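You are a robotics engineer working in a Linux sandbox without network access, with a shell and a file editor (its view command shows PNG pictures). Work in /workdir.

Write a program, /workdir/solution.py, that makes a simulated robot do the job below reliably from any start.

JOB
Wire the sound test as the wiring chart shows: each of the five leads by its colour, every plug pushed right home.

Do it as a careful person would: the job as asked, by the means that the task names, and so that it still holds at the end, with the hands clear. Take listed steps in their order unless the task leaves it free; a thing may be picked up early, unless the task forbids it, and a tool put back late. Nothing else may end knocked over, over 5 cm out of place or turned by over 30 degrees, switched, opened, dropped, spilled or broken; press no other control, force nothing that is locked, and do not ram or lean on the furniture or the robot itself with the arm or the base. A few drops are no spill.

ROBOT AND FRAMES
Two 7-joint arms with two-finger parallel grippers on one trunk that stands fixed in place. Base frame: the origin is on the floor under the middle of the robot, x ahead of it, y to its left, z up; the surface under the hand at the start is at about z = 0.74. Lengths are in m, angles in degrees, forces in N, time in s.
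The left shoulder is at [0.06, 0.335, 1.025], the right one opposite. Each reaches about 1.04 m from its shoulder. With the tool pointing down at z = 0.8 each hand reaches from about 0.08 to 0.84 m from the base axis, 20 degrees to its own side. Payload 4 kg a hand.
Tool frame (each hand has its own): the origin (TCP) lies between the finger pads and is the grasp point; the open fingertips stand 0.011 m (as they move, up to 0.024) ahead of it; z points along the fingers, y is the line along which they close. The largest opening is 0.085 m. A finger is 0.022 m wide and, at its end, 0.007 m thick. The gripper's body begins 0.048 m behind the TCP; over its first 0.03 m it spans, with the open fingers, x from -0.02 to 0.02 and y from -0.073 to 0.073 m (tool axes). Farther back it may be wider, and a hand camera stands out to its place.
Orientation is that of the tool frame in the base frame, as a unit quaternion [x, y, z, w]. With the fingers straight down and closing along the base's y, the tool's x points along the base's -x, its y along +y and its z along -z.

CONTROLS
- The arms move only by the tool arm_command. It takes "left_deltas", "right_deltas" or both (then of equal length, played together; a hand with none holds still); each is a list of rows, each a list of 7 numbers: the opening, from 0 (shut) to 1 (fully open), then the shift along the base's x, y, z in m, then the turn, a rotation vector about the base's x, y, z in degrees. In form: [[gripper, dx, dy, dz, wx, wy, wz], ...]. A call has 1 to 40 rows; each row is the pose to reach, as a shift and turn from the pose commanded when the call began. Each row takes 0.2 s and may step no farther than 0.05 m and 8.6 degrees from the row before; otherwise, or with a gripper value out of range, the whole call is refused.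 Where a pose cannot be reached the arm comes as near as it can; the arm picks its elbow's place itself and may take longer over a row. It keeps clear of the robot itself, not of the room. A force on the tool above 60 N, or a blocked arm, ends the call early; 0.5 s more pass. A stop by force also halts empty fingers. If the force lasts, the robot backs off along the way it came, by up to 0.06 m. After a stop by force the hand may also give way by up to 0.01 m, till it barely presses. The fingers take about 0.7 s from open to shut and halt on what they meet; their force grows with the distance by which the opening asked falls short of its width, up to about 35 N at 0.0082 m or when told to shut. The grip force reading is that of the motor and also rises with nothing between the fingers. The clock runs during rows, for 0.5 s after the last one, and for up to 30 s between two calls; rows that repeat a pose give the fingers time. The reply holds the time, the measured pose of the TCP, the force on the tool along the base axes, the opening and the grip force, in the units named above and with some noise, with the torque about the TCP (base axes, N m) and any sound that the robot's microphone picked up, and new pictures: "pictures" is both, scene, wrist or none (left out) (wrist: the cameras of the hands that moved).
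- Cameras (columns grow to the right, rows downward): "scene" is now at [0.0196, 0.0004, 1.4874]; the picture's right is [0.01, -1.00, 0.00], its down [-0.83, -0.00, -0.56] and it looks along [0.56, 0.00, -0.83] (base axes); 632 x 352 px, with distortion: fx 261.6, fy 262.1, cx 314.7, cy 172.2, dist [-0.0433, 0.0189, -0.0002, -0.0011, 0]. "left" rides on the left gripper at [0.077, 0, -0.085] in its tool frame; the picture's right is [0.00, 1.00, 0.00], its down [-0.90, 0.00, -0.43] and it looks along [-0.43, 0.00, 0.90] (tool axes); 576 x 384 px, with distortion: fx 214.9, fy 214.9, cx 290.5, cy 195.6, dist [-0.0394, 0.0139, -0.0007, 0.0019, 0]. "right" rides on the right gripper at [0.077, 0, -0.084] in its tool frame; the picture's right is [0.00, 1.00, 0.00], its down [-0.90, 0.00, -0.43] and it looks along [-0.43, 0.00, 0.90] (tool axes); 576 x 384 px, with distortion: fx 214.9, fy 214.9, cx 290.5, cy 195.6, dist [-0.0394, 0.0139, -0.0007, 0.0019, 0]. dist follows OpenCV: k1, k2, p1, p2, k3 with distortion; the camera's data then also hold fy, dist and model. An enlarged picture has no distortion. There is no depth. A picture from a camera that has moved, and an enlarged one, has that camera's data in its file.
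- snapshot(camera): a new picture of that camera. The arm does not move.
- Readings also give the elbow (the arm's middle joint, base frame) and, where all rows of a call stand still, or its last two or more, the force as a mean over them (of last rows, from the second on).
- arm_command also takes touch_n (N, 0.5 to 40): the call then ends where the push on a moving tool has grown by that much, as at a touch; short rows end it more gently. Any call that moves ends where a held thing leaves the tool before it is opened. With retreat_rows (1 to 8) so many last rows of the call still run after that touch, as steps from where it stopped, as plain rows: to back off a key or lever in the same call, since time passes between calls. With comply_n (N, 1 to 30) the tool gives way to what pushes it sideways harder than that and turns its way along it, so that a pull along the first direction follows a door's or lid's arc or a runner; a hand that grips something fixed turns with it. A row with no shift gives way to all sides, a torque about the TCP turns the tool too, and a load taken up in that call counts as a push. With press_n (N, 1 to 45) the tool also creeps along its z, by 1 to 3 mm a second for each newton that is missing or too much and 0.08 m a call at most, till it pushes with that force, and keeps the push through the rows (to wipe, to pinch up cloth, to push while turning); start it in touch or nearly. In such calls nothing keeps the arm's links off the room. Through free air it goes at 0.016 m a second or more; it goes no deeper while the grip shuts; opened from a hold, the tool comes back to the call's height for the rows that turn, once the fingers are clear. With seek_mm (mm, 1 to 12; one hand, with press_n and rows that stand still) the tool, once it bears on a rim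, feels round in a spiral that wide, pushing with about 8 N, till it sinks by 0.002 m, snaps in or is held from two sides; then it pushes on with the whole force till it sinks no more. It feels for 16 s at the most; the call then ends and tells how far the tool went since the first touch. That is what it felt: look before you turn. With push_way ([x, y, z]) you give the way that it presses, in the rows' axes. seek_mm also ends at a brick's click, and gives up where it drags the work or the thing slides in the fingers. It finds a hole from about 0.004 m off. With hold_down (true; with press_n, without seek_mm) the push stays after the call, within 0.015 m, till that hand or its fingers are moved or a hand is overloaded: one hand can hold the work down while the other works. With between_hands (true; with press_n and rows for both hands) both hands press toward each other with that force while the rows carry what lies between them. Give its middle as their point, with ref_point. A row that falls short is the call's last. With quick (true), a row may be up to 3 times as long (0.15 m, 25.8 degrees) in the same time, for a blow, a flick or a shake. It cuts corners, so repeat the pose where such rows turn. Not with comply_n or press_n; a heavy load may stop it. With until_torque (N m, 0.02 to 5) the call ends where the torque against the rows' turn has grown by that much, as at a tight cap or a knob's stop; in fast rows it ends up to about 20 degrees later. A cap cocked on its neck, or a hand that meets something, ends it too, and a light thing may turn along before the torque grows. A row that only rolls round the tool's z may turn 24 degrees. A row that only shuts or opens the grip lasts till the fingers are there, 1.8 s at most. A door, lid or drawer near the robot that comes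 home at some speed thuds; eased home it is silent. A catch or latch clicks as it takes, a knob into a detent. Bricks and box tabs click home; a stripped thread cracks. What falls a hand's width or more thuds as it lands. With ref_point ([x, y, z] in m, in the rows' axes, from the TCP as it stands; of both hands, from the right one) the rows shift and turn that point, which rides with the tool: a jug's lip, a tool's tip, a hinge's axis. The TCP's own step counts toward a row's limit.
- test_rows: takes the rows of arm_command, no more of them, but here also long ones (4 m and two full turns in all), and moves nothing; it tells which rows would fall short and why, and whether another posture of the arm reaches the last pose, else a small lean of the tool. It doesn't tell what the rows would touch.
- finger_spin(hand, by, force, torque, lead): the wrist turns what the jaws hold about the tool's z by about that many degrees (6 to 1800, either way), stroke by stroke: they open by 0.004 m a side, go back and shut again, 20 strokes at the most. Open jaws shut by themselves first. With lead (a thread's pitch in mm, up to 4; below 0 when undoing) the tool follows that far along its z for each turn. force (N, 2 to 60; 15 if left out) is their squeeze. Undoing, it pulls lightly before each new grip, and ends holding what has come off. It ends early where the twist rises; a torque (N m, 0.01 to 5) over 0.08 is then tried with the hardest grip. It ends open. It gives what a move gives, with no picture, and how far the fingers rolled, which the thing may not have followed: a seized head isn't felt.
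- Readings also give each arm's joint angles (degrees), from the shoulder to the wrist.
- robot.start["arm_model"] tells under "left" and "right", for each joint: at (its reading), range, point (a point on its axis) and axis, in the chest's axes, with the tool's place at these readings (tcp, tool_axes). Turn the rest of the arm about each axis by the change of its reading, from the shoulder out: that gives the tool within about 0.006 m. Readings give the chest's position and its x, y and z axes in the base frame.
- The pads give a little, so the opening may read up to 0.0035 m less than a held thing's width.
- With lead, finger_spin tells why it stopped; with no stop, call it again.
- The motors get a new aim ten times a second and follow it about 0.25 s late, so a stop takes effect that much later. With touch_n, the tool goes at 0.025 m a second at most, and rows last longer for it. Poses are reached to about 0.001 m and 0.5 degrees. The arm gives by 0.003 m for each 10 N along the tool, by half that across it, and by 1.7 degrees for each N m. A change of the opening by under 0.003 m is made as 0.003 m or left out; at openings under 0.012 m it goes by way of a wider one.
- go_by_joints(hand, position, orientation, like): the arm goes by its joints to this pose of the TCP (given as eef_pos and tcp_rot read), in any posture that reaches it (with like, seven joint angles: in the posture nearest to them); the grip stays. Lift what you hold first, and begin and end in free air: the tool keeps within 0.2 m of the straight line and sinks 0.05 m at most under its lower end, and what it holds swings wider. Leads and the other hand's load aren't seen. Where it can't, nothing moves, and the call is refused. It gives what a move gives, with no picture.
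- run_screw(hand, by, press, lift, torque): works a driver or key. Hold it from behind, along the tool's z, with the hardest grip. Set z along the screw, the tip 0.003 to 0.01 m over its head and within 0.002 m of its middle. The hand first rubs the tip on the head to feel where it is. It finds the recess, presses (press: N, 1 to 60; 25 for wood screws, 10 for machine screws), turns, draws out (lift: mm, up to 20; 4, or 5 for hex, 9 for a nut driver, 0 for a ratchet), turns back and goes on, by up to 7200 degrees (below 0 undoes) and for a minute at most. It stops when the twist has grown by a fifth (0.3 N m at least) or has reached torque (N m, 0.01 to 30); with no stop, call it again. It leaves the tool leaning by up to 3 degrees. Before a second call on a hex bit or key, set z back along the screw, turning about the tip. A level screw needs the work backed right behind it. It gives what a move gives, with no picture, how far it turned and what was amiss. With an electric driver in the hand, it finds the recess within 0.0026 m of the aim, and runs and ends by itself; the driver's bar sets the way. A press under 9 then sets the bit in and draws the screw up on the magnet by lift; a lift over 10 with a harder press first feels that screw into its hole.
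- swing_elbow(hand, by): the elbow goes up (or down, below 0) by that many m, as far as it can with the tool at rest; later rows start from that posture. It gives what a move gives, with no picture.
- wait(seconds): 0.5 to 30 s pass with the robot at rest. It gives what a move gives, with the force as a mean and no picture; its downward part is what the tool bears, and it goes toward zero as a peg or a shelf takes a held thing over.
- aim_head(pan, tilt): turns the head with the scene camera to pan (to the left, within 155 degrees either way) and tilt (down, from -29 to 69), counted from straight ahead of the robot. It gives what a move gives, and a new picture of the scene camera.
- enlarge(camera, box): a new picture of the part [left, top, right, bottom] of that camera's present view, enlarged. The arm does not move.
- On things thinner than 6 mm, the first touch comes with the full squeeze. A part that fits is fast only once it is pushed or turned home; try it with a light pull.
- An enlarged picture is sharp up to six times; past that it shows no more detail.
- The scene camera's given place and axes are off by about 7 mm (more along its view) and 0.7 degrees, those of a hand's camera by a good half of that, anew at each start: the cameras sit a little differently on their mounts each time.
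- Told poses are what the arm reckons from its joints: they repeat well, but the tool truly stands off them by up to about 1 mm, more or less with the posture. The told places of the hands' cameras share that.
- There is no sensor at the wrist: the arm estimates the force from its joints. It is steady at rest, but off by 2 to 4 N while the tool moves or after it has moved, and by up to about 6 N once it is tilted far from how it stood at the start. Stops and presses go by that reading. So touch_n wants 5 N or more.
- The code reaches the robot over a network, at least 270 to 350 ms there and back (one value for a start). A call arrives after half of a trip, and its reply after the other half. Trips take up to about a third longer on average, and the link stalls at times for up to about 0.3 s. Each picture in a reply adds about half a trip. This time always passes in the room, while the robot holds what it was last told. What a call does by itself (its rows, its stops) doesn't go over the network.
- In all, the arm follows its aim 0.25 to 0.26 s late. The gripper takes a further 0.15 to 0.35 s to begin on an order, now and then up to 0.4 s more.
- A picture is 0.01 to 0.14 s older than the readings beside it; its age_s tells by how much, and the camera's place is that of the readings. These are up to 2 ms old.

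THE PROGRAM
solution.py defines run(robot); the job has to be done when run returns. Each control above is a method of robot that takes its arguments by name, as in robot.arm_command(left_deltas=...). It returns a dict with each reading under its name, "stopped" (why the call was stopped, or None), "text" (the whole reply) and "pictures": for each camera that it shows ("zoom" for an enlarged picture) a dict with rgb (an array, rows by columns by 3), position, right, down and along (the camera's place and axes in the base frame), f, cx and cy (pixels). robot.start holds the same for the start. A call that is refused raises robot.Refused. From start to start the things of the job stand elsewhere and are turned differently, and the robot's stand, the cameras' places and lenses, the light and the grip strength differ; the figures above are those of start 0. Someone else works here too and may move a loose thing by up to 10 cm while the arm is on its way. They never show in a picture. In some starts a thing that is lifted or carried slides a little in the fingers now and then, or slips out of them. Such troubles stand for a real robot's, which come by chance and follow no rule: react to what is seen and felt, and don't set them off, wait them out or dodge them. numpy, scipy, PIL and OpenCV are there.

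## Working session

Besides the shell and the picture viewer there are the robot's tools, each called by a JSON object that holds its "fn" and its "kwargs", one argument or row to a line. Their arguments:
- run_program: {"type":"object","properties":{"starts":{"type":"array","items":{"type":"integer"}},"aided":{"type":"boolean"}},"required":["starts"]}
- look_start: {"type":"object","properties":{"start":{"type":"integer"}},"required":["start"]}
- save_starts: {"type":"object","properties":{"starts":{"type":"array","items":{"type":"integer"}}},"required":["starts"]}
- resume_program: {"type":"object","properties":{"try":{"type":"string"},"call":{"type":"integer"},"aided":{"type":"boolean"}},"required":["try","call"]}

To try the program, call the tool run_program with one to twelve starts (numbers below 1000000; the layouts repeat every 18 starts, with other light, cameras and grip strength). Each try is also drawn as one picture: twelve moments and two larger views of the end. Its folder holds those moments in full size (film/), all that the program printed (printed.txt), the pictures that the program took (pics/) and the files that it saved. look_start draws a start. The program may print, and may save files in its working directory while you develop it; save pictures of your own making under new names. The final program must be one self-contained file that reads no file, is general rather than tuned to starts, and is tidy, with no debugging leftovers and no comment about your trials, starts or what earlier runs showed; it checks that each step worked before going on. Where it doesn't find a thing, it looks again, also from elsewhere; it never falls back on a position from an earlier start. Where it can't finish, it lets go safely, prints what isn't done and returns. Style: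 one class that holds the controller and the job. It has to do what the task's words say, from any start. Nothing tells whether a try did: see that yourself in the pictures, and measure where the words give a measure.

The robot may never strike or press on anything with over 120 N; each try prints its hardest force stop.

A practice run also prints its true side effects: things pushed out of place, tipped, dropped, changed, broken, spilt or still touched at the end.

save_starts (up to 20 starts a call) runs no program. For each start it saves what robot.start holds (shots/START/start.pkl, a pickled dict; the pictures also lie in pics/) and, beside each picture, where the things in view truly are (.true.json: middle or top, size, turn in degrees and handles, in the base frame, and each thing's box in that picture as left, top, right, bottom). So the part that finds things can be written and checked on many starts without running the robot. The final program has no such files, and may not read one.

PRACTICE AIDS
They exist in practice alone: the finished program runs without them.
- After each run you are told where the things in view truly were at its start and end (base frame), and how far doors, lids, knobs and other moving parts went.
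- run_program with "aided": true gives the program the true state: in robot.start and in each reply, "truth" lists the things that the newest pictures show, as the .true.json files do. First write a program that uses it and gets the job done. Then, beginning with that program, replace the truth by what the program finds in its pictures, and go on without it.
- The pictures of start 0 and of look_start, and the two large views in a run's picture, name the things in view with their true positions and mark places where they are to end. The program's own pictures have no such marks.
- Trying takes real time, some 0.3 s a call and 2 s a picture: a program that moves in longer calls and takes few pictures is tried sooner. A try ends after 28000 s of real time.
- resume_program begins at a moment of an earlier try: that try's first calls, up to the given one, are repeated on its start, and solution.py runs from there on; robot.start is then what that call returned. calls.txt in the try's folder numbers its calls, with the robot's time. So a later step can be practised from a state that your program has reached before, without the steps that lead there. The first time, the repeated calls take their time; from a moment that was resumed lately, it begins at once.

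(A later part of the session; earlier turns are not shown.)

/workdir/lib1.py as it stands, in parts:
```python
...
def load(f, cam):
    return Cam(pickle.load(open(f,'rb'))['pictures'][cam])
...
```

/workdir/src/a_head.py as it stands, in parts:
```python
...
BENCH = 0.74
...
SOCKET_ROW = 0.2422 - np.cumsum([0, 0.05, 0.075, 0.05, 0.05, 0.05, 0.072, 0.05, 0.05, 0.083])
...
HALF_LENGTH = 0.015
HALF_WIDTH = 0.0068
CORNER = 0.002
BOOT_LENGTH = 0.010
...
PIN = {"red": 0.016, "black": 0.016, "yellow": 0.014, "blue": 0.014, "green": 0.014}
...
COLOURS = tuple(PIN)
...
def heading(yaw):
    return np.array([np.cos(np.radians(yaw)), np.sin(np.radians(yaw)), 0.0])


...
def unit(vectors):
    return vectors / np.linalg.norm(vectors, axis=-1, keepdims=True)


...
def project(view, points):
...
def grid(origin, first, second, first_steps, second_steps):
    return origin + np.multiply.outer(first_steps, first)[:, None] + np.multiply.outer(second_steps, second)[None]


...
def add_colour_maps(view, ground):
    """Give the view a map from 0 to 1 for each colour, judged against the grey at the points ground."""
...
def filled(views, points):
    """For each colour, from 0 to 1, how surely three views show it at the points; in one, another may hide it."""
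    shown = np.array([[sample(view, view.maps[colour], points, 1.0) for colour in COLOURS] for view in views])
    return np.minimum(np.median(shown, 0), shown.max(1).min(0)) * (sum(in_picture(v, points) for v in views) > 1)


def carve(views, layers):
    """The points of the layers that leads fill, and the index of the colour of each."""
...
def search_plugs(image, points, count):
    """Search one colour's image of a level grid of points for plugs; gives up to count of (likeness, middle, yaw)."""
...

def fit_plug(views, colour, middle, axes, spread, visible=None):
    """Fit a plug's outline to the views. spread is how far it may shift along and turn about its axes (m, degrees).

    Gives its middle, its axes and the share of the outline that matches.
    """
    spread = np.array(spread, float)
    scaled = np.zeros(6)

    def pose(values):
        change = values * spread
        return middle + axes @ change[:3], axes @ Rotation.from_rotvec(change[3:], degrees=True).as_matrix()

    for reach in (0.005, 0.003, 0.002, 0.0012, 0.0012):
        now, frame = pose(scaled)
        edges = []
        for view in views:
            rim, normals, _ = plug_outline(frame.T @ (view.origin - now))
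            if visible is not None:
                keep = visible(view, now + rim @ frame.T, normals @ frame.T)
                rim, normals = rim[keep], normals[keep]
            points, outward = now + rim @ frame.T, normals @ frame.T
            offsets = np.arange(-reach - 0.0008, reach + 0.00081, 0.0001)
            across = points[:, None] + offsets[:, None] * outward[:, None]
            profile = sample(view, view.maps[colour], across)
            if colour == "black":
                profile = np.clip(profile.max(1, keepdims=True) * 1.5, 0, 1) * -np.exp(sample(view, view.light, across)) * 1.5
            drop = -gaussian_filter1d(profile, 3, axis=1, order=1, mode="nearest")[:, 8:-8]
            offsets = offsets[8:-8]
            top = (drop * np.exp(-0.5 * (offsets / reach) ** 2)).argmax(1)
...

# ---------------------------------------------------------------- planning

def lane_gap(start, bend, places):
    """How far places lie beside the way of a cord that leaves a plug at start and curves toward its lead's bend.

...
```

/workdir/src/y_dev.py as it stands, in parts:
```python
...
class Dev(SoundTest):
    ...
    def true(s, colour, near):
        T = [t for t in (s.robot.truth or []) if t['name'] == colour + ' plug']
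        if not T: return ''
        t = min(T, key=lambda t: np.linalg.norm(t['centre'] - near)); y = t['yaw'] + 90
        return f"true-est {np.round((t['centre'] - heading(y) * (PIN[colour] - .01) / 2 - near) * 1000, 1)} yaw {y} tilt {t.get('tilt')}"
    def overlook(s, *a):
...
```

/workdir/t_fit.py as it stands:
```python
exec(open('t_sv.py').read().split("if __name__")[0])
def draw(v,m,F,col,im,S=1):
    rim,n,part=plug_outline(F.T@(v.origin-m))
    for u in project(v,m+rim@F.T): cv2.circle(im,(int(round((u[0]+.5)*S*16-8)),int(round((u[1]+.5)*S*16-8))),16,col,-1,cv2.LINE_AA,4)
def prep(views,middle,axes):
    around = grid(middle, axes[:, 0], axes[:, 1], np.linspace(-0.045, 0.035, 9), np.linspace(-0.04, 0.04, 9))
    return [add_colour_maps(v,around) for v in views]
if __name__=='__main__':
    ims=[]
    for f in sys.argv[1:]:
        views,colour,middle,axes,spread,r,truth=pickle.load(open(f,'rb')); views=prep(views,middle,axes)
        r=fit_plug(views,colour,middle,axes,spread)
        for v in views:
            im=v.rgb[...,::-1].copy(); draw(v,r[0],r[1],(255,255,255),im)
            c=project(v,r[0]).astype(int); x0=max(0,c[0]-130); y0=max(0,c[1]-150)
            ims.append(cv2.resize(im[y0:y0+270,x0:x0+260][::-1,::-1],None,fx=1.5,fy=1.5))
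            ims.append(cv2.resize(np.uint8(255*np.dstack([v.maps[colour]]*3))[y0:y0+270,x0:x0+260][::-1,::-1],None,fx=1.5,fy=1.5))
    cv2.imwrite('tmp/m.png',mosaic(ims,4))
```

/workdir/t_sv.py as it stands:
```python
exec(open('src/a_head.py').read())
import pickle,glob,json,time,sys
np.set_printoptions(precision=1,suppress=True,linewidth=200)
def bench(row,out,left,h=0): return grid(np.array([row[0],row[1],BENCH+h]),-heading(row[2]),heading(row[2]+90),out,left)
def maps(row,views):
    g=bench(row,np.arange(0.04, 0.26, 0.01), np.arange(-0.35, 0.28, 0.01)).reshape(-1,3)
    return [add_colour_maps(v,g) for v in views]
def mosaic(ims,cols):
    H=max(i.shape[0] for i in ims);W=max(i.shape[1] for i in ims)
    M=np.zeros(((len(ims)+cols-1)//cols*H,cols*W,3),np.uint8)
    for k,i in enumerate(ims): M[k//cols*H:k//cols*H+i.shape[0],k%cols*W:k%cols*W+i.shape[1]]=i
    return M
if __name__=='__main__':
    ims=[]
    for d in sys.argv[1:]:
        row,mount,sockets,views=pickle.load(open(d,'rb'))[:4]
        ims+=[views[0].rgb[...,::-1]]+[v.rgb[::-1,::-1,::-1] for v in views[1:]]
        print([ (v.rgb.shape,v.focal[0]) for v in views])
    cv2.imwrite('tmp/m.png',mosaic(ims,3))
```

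View /workdir/tmp/m.png

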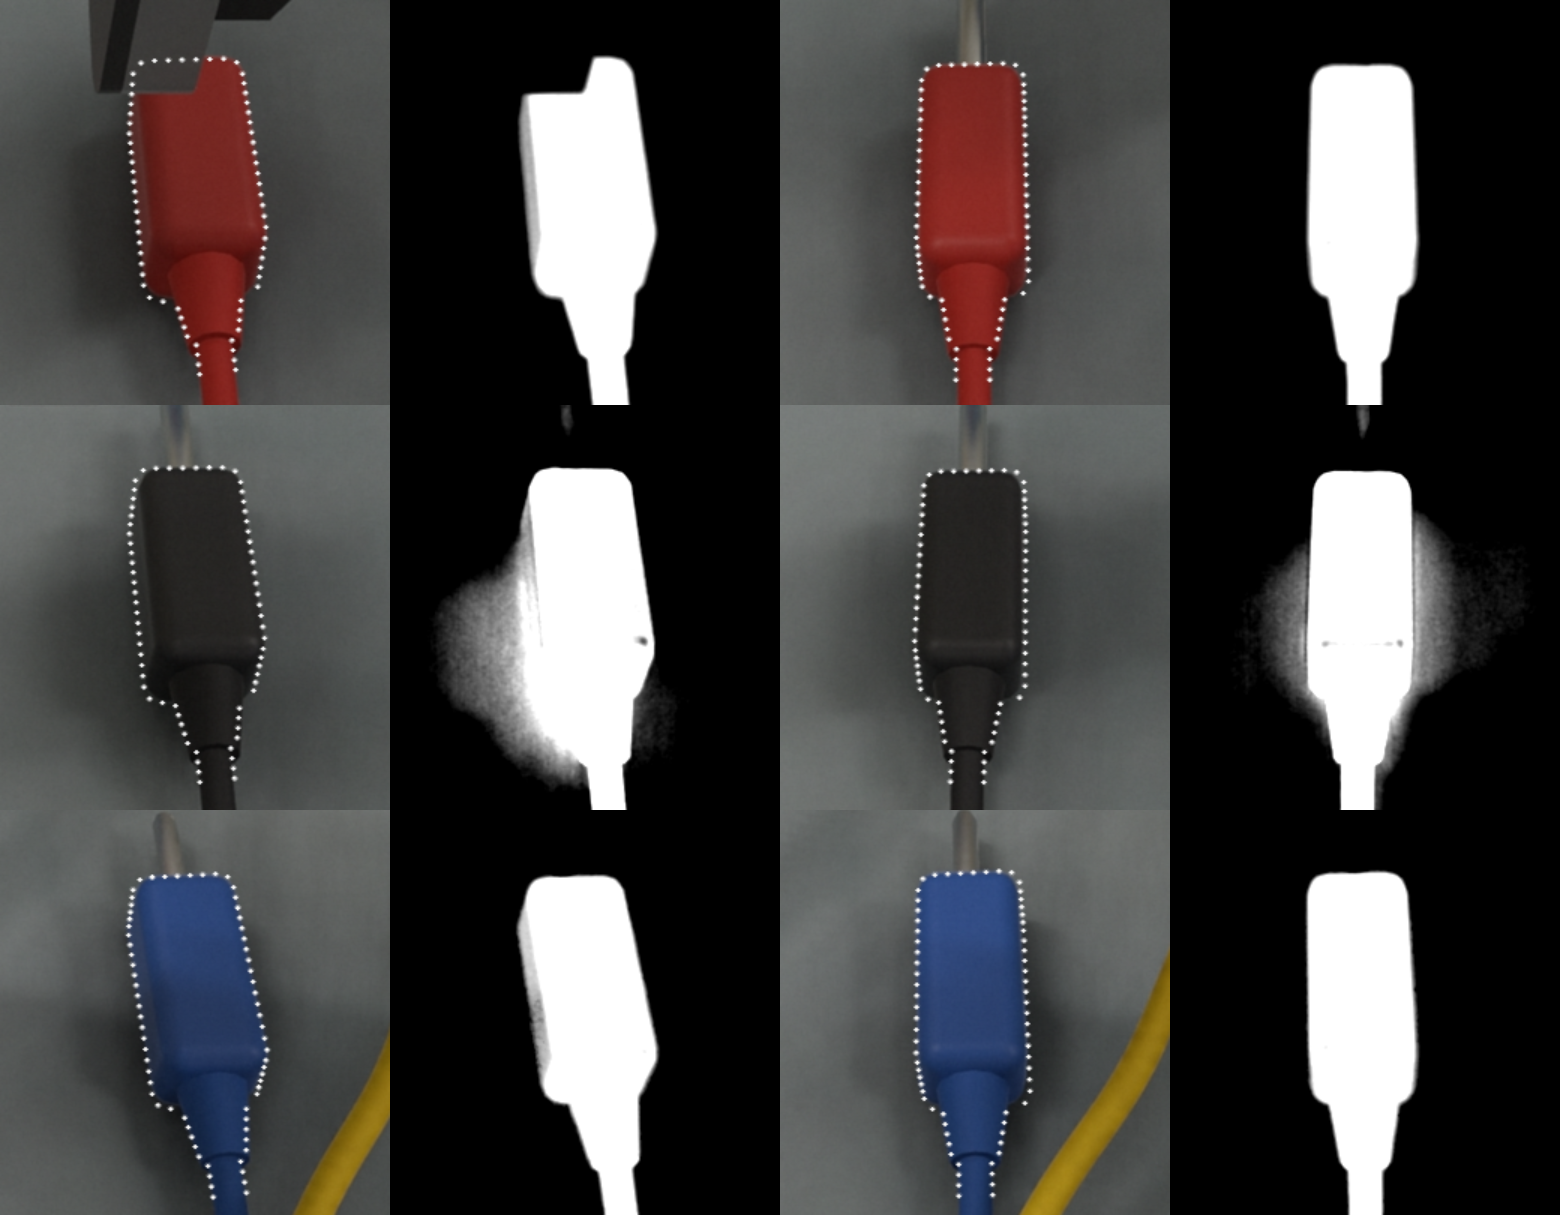

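```bash
cd /workdir && cat > t_dims.py <<'E'
exec(open('t_fit.py').read().split("if __name__=='__main__':\n    ims=[]\n    for f")[0])
D=[]
for f in sorted(glob.glob('runs/008_start0/fit*_1.pkl')):
    views,colour,middle,axes,spread,r,truth=pickle.load(open(f,'rb')); D.append((prep(views,middle,axes),colour,middle,axes,spread))
np.set_printoptions(precision=2)
for HALF_LENGTH,HALF_WIDTH,CORNER,BOOT_RADII in eval(sys.argv[1]):
    E=[]
    for views,colour,middle,axes,spread in D:
        r=fit_plug(views,colour,middle,axes,spread); rv=Rotation.from_matrix(axes.T@r[1]).as_rotvec(degrees=True)
        E.append([(r[0][2]-.7468)*1000,abs(rv[0]),rv[1],r[2],colour=='black'])
    E=np.array(E); b=E[:,4]>0
    print(HALF_LENGTH,HALF_WIDTH,CORNER,BOOT_RADII,'col',E[~b,:4].mean(0),E[~b,:4].std(0),'blk',E[b,:4].mean(0))
E
python3 t_dims.py "[(l,w,c,(.0045,.0031)) for l in (.015,) for w in (.0065,.00665) for c in (.002,.0025,.003)]"
```

```text
0.015 0.0065 0.002 (0.0045, 0.0031) col [-0.82  0.75  1.35  0.97] [0.63 0.62 0.47 0.02] blk [-1.41  0.32  1.26  0.86]
0.015 0.0065 0.0025 (0.0045, 0.0031) col [-0.36  2.73 -0.07  0.99] [0.61 1.5  0.73 0.02] blk [-0.93  0.14  0.26  0.88]
0.015 0.0065 0.003 (0.0045, 0.0031) col [ 0.03  4.69 -2.08  0.99] [0.72 1.44 0.55 0.02] blk [-0.4   1.11 -1.62  0.89]
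0.015 0.00665 0.002 (0.0045, 0.0031) col [-1.3   1.41  2.25  0.96] [0.57 0.7  0.59 0.02] blk [-2.12  1.88  2.98  0.85]
0.015 0.00665 0.0025 (0.0045, 0.0031) col [-0.86  0.6   1.37  0.97] [0.55 0.45 0.69 0.02] blk [-1.65  1.08  1.87  0.87]
0.015 0.00665 0.003 (0.0045, 0.0031) col [-0.33  1.03 -0.62  0.99] [0.57 0.94 0.72 0.02] blk [-1.08  0.38 -0.15  0.88]
```

```bash
cd /workdir && sed -i 's/^HALF_WIDTH = 0.0068/HALF_WIDTH = 0.0065/; s/^CORNER = 0.002$/CORNER = 0.0025/; s/^BOOT_RADII = .*/BOOT_RADII = (0.0045, 0.0031)/' src/a_head.py; grep press_n runs/008_start0/log.txt | sed 's/.*t=/t=/' | cut -c1-330; cat > t_hold.py <<'E'
exec(open('t_fit.py').read().split("if __name__=='__main__':\n    ims=[]\n    for f")[0])
if __name__=='__main__':
    ims=[]
    for f in sys.argv[1:]:
        v,hold,at,axes,truth,socket=pickle.load(open(f,'rb'))
        im=v.rgb[...,::-1].copy()
        for p in (socket,): cv2.drawMarker(im,tuple(project(v,p).round().astype(int)),(0,255,255),0,8)
        c=project(v,at+axes@hold.middle).astype(int); x0=max(0,c[0]-100)
        im=im[:,x0:x0+200][::-1,::-1].copy(); cv2.putText(im,f.split('/')[-1],(4,14),0,.5,(0,255,255)); ims.append(cv2.resize(im,None,fx=1.25,fy=1.25))
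    cv2.imwrite('tmp/m.png',mosaic(ims,7))
E
python3 t_hold.py $(ls -v runs/008_start0/hold*.pkl)
```

```text
t=71.5 p[0.6031, -0.2595, 0.8011] F[-2.5, -0.2, -0.7] gap 0.0136 ['the right tool went since the first touch: [0.013, 0.0, 0.0014]', 'heard: snap', 'stopped in row 5 (right hand): it sank and bears again, or is held from two sides; the commanded pose is now the measured one']
t=113.5 p[0.5865, 0.0924, 0.8112] F[-9.9, 3.8, -0.7] gap 0.0136 ['the left tool went since the first touch: [0.0004, -0.0038, 0.0095]']
t=156.3 p[0.6031, 0.0951, 0.8006] F[-1.7, 0.8, -0.4] gap 0.0136 ['the left tool went since the first touch: [0.017, -0.001, -0.0008]', 'heard: snap', 'stopped in row 5 (left hand): it sank and bears again, or is held from two sides; the commanded pose is now the measured one']
t=232.5 p[0.6048, 0.2209, 0.8002] F[0.3, 1.0, -0.8] gap 0.0136 ['the left tool went since the first touch: [0.0183, -0.0006, -0.0018]', 'heard: snap', 'stopped in row 5 (left hand): it sank and bears again, or is held from two sides; the commanded pose is now the measured one']
t=279.7 p[0.5875, 0.2825, 0.8006] F[-9.2, -2.2, -2.3] gap 0.0136 ['the left tool went since the first touch: [0.0005, 0.011, -0.003]']
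t=336.9 p[0.5863, 0.2731, 0.8112] F[-7.9, 1.8, -1.9] gap 0.0136 ['the left tool went since the first touch: [0.0004, 0.0019, 0.0084]']
t=381.3 p[0.6031, 0.2706, 0.801] F[-1.5, 0.1, 0.0] gap 0.0136 ['the left tool went since the first touch: [0.017, -0.0013, -0.0008]', 'heard: snap', 'stopped in row 5 (left hand): it sank and bears again, or is held from two sides; the commanded pose is now the measured one']
t=427.9 p[0.6039, 0.1462, 0.8007] F[-1.5, 1.4, 0.3] gap 0.0136 ['the left tool went since the first touch: [0.0176, -0.0001, -0.0031]', 'heard: snap', 'stopped in row 5 (left hand): it sank and bears again, or is held from two sides; the commanded pose is now the measured one']
t=495.5 p[0.6029, 0.0465, 0.8012] F[-1.5, -2.2, 0.4] gap 0.0136 ['the right tool went since the first touch: [0.0157, 0.0005, -0.0012]', 'heard: snap', 'stopped in row 5 (right hand): it sank and bears again, or is held from two sides; the commanded pose is now the measured one']
t=528.7 p[0.6025, -0.0758, 0.8007] F[-2.0, -1.7, -0.2] gap 0.0136 ['the right tool went since the first touch: [0.0152, 0.0005, -0.0007]', 'heard: snap', 'stopped in row 5 (right hand): it sank and bears again, or is held from two sides; the commanded pose is now the measured one']
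t=568.2 p[0.6044, -0.0048, 0.8021] F[-2.2, 1.7, 0.1] gap 0.0136 ['the left tool went since the first touch: [0.0163, -0.0011, -0.0004]', 'heard: snap', 'stopped in row 5 (left hand): it sank and bears again, or is held from two sides; the commanded pose is now the measured one']
t=602.5 p[0.6028, -0.1764, 0.8014] F[-3.2, -2.3, -0.6] gap 0.0136 ['the right tool went since the first touch: [0.0116, 0.0002, 0.0017]', 'heard: snap', 'stopped in row 5 (right hand): it sank and bears again, or is held from two sides; the commanded pose is now the measured one']
t=640.3 p[0.6045, -0.1268, 0.8016] F[-0.8, -1.3, 0.2] gap 0.0136 ['the right tool went since the first touch: [0.0168, -0.0007, 0.0007]', 'heard: snap', 'stopped in row 5 (right hand): it sank and bears again, or is held from two sides; the commanded pose is now the measured one']
```

View /workdir/tmp/m.png

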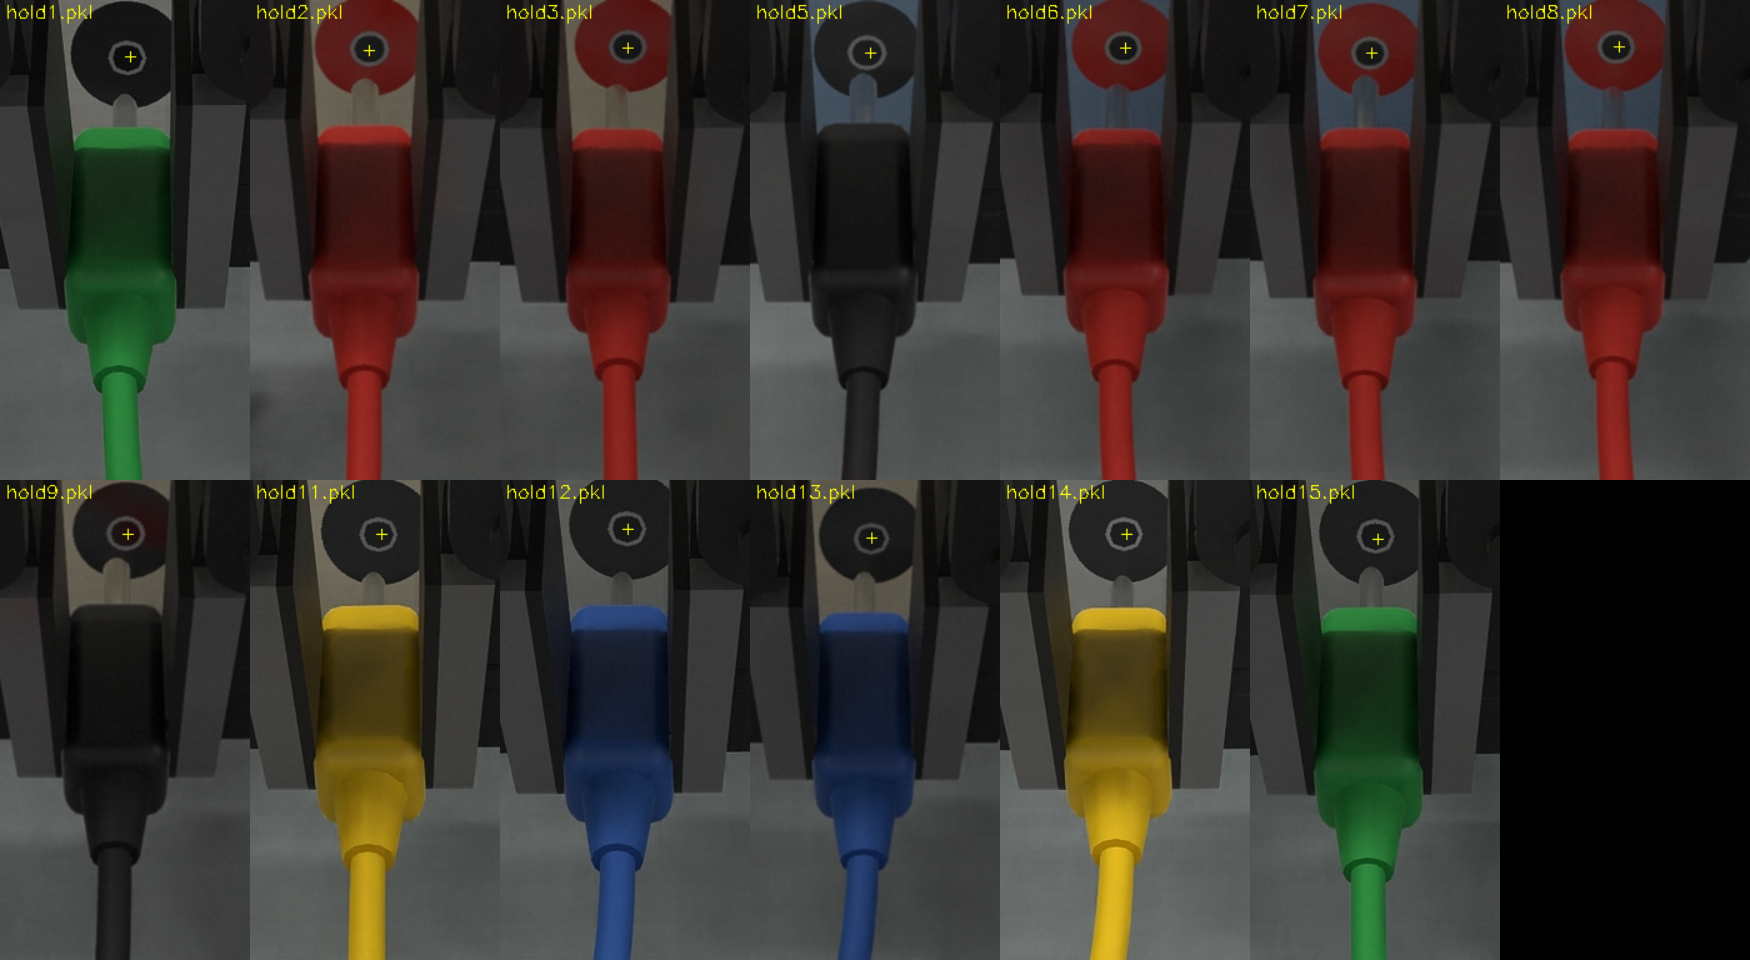

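```bash
cd /workdir && awk '/^STEP 11/,/^STEP 12/' runs/008_start0/log.txt | cut -c1-120 | grep '#'; cat > t_hfit.py <<'E'
exec(open('t_fit.py').read().split("if __name__=='__main__':\n    ims=[]\n    for f")[0])
ims=[]
for f in sys.argv[1:]:
    v,hold,at,axes,truth,socket=pickle.load(open(f,'rb'))
    m=at+axes@hold.middle; a=axes@hold.ahead; F=np.c_[a,axes[:,1],np.cross(a,axes[:,1])]
    add_colour_maps(v,grid(m,a,axes[:,1],np.linspace(-.04,-.025,4),np.linspace(-.025,.025,11)))
    t0=time.time()
    m2,F2,match=fit_held_plug(v,hold.colour,m,F)
    t=min([t for t in truth if t['name']==hold.colour+' plug'],key=lambda t:np.linalg.norm(t['centre']-m)); tl=np.radians(t['tilt']-90)
    d=np.array([np.cos(tl),0,np.sin(tl)]); P=PIN[hold.colour]; tm=t['centre']-d*(P-.01)/2
    print(f[5:],hold.colour,'match %.2f'%match,'moved',(m2-m)*1000,'tilt %.1f'%np.degrees(np.arcsin(F2[2,0])),t['tilt']-90,'true-est',(tm-m2)*1000,'tip',(tm+d*(.015+P)-m2-F2[:,0]*(.015+P))*1000,'was',(tm+d*(.015+P)-m-a*(.015+P))*1000)
    im=v.rgb[...,::-1].copy(); draw(v,m2,F2,(255,255,255),im); cv2.drawMarker(im,tuple(project(v,m2+F2[:,0]*(.015+P)).round().astype(int)),(0,255,255),0,8)
    c=project(v,m).astype(int); x0=max(0,c[0]-100)
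    im=im[:,x0:x0+200][::-1,::-1].copy(); cv2.putText(im,f[5:],(4,14),0,.4,(0,255,255)); ims.append(im)
cv2.imwrite('tmp/m.png',mosaic(ims,min(8,len(ims))))
E
python3 - <<'E'
s=open('/workdir/src/a_head.py').read()
s=s.replace('''def fit_plug(views, colour, middle, axes, spread, visible=None):''','''def fit_plug(views, colour, middle, axes, spread, gripped=False):''')
s=s.replace('''            if visible is not None:
                keep = visible(view, now + rim @ frame.T, normals @ frame.T)
                rim, normals = rim[keep], normals[keep]
''','''            if gripped:
                free = (rim[:, 0] < CORNER - HALF_LENGTH) | (np.abs(normals[:, 1]) < 0.4)
                rim, normals = rim[free], normals[free]
''')
s=s.replace('''

# ---------------------------------------------------------------- planning
''','''

def fit_held_plug(view, colour, middle, axes):
    """Fit a plug between the fingers, where it may have slid and turned in their plane."""
    fits = []
    for slide in (0.0, -0.006, 0.006):
        fits.append(fit_plug([view], colour, middle + slide * unit(axes[:, 0] + axes[:, 2]), axes,
                             (0.003, 0.0007, 0.002, 0.5, 5, 1.5), gripped=True))
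        if fits[-1][2] > 0.8:
            break
    return max(fits, key=lambda fit: fit[2])


# ---------------------------------------------------------------- planning
''')
open('/workdir/src/a_head.py','w').write(s)
E
python3 t_hfit.py $(ls -v runs/008_start0/hold*.pkl)
```

```text
    #215 arm_command {'right_deltas': 9} t=469.7 p[0.4493, -0.1209, 0.847] F[0.4, -0.9, 0.9] gap 0.0265 
    #216 enlarge {'camera': 'right', 'box': [293, 162, 389, 232]} t=None 
    #217 arm_command {'right_deltas': 4} t=472.0 p[0.4553, -0.0763, 0.8428] F[0.4, -1.7, 0.5] gap 0.0265 
    #218 enlarge {'camera': 'right', 'box': [244, 141, 348, 220]} t=None 
    #219 arm_command {'right_deltas': 9} t=475.2 p[0.4636, -0.073, 0.782] F[0.1, 0.6, 1.2] gap 0.0265 
    #220 arm_command {'right_deltas': 6, 'touch_n': 8} t=477.3 p[0.467, -0.0718, 0.7674] F[1.0, -1.4, 0.4] gap 0.0265 
    #221 arm_command {'right_deltas': 1} t=478.9 p[0.4671, -0.0718, 0.7676] F[0.9, -1.5, 0.8] gap 0.0136 
    #222 arm_command {'right_deltas': 7} t=481.2 p[0.4674, -0.0722, 0.8298] F[-0.4, -0.4, 0.4] gap 0.0136 
    #223 arm_command {'right_deltas': 15} t=485.1 p[0.5692, 0.0461, 0.8009] F[1.5, -0.9, 0.6] gap 0.0136 
    #224 enlarge {'camera': 'right', 'box': [251, 189, 347, 291]} t=None 
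    #225 arm_command {'right_deltas': 5} t=487.5 p[0.5834, 0.0452, 0.8024] F[-0.5, -1.9, -0.7] gap 0.0136 
    #226 arm_command {'right_deltas': 5, 'press_n': 22, 'seek_mm': 5, 'push_way': [0.9999967601615766, 0.002545518876442
    #227 arm_command {'right_deltas': 4} t=497.2 p[0.6028, 0.0465, 0.8012] F[2.9, -0.6, -1.1] gap 0.0136 
    #228 arm_command {'right_deltas': 1} t=498.6 p[0.6006, 0.0464, 0.8012] F[0.9, -1.4, -0.4] gap 0.0224 
    #229 arm_command {'right_deltas': 4} t=500.3 p[0.5948, 0.0475, 0.8406] F[0.5, -0.6, 0.3] gap 0.0224 
    #230 arm_command {'right_deltas': 12} t=503.5 p[0.4713, -0.3145, 1.0002] F[0.7, 1.1, 0.0] gap 0.0853 
    #231 enlarge {'camera': 'scene', 'box': [200, 174, 440, 247]} t=None 
    #232 enlarge {'camera': 'left', 'box': [126, 64, 414, 246]} t=None 
    #233 enlarge {'camera': 'right', 'box': [122, 66, 447, 259]} t=None 
008_start0/hold1.pkl green match 0.94 moved [-1.6  0.3  1.7] tilt 2.4 4 true-est [ 0.2 -0.6 -0. ] tip [ 0.2 -1.2  0.8] was [-1.4 -0.6  3.5]
008_start0/hold2.pkl red match 0.94 moved [-1.5  1.2  2.6] tilt 2.4 5 true-est [ 0.7 -1.4 -0.3] tip [ 0.6 -1.1  1.1] was [-1.  -0.   4.8]
008_start0/hold3.pkl red match 0.94 moved [-1.4  0.9  3.1] tilt -0.2 2 true-est [ 0.5 -0.8 -0.8] tip [ 0.4 -1.2  0.4] was [-1.  -0.1  3.3]
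008_start0/hold5.pkl black match 0.80 moved [-1.5  1.3  3. ] tilt 4.0 6 true-est [ 0.2 -1.3 -0.4] tip [ 0.1 -1.1  0.7] was [-1.5  0.1  5.9]
008_start0/hold6.pkl red match 0.94 moved [-1.8  0.9  3.6] tilt 1.1 3 true-est [-0.2 -1.2 -0.1] tip [-0.3 -1.2  1. ] was [-2.1 -0.5  5.2]
008_start0/hold7.pkl red match 0.94 moved [-1.4  1.1  2.6] tilt 3.7 7 true-est [ 0.2 -1.1 -0.5] tip [ 0.  -1.   1.3] was [-1.4  0.   6. ]
008_start0/hold8.pkl red match 0.94 moved [-1.6  1.3  2.8] tilt -0.5 2 true-est [ 0.4 -1.1 -0.7] tip [ 0.4 -0.9  0.6] was [-1.2  0.3  3.3]
008_start0/hold9.pkl black match 0.83 moved [-1.2  1.   2.9] tilt 3.2 4 true-est [-1.4 -1.7  0.5] tip [-1.4 -1.8  0.9] was [-2.7 -0.9  5.5]
008_start0/hold11.pkl yellow match 0.93 moved [-0.8  0.2  1.5] tilt 2.9 4 true-est [-0.  -0.3  0.3] tip [-0.1 -0.4  0.9] was [-1.  -0.2  3.8]
008_start0/hold12.pkl blue match 0.94 moved [-0.7  0.4  1.3] tilt 1.9 3 true-est [ 0.3 -0.4  0.1] tip [ 0.2 -0.6  0.7] was [-0.5 -0.1  3. ]
008_start0/hold13.pkl blue match 0.94 moved [-1.3  1.1  1.6] tilt 2.9 6 true-est [ 0.6 -1.6  0.2] tip [ 0.4 -1.3  1.7] was [-0.9 -0.4  4.7]
008_start0/hold14.pkl yellow match 0.93 moved [-0.7  0.5  1.7] tilt 2.2 2 true-est [-0.4 -1.1  0.7] tip [-0.4 -1.   0.6] was [-1.1 -0.5  3.5]
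008_start0/hold15.pkl green match 0.94 moved [-1.8  0.5  1.7] tilt 5.1 8 true-est [ 0.9 -0.8 -1.1] tip [ 0.7 -1.2  0.3] was [-1.2 -0.6  4.4]
```

View /workdir/tmp/m.png

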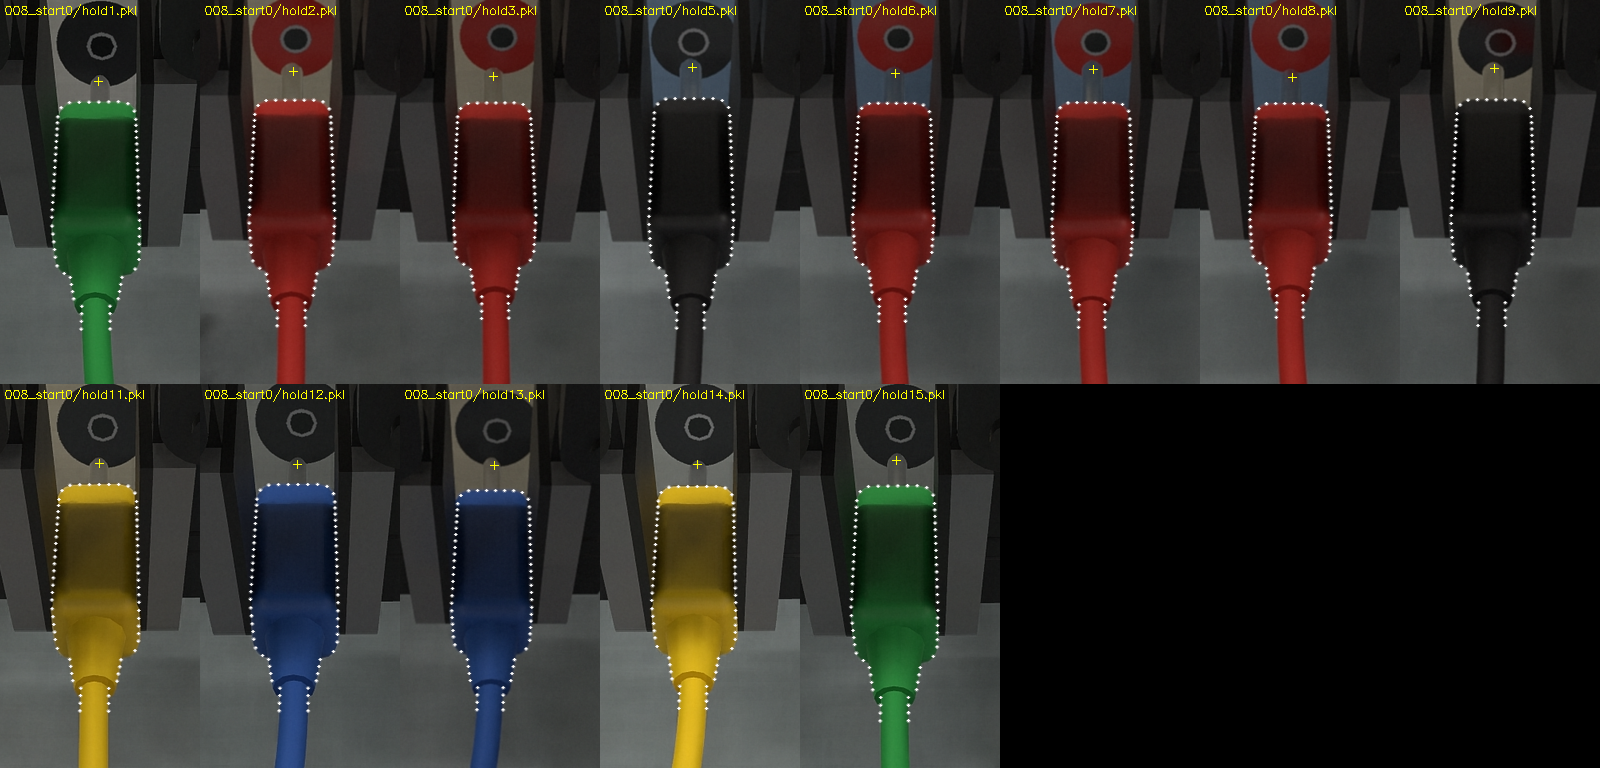

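```bash
cd /workdir && cat > t_cloud.py <<'E'
exec(open('t_sv.py').read().split("if __name__")[0])
COL={'red':(0,0,255),'black':(160,160,160),'yellow':(0,255,255),'blue':(255,80,0),'green':(0,200,0)}
ims=[]
raw='-r' in sys.argv
for d in [a for a in sys.argv[1:] if a[0]!='-']:
    S=pickle.load(open(d,'rb')); row,mount,sockets,views=S[:4]; views=maps(row,views)
    pts=bench(row,np.arange(0.008,.27,.001),np.arange(-.42,.32,.001),HALF_WIDTH)
    F=filled(views,pts)
    found={c:search_plugs(F[k],pts,sum(S[5][i]==c and i not in S[4] for i in range(10))) for k,c in enumerate(COLOURS)}
    P,C=carve(views,(bench(row,np.arange(0.008,.27,.002),np.arange(-.42,.32,.0015),h) for h in np.arange(.002,.058,.002)))
    print(d,{c:[round(p[0],2) for p in f] for c,f in found.items() if f})
    im=np.zeros((335,740,3),np.uint8)
    px=lambda p:(int((row[1]+.32-p[1])*1000),int((row[0]-p[0])*1000))
    for o in SOCKET_ROW: im[:270:4,int((.32-o)*1000)]=90
    for p,c in zip(P,C):
        h=p[2]-BENCH; cv2.circle(im,px(p),1,(np.array(COL[COLOURS[c]],float)*min(1,.4+h/.06)).tolist(),-1)
        if .05<row[0]-p[0]<.14: im[int(332-h*1000)-1:int(332-h*1000)+1,min(739,px(p)[0])]=COL[COLOURS[c]]
    for c,f in found.items():
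        for l,m,y in f: cv2.arrowedLine(im,px(m),px(m+.03*heading(y)),(255,255,255),1)
    cv2.putText(im,d[5:],(4,14),0,.45,(255,255,255))
    if raw: ims.append(views[0].rgb[...,::-1])
    ims.append(im)
cv2.imwrite('tmp/m.png',mosaic(ims,2))
E
python3 t_cloud.py runs/008_start0/survey{4,6,9,11,12,13,15,16}.pkl
```

```text
runs/008_start0/survey4.pkl {'red': [0.93], 'black': [0.96, 0.96], 'yellow': [0.88, 0.87], 'blue': [0.94, 0.92], 'green': [0.9]}
runs/008_start0/survey6.pkl {'red': [0.93], 'black': [0.96], 'yellow': [0.88, 0.86], 'blue': [0.94, 0.92], 'green': [0.9]}
runs/008_start0/survey9.pkl {'black': [0.96], 'yellow': [0.88, 0.87], 'blue': [0.93, 0.93], 'green': [0.91]}
runs/008_start0/survey11.pkl {'yellow': [0.9, 0.88], 'blue': [0.93, 0.93], 'green': [0.89]}
runs/008_start0/survey12.pkl {'yellow': [0.88], 'blue': [0.93, 0.8], 'green': [0.9]}
runs/008_start0/survey13.pkl {'yellow': [0.92], 'blue': [0.72], 'green': [0.89]}
runs/008_start0/survey15.pkl {'green': [0.91]}
runs/008_start0/survey16.pkl {}
```

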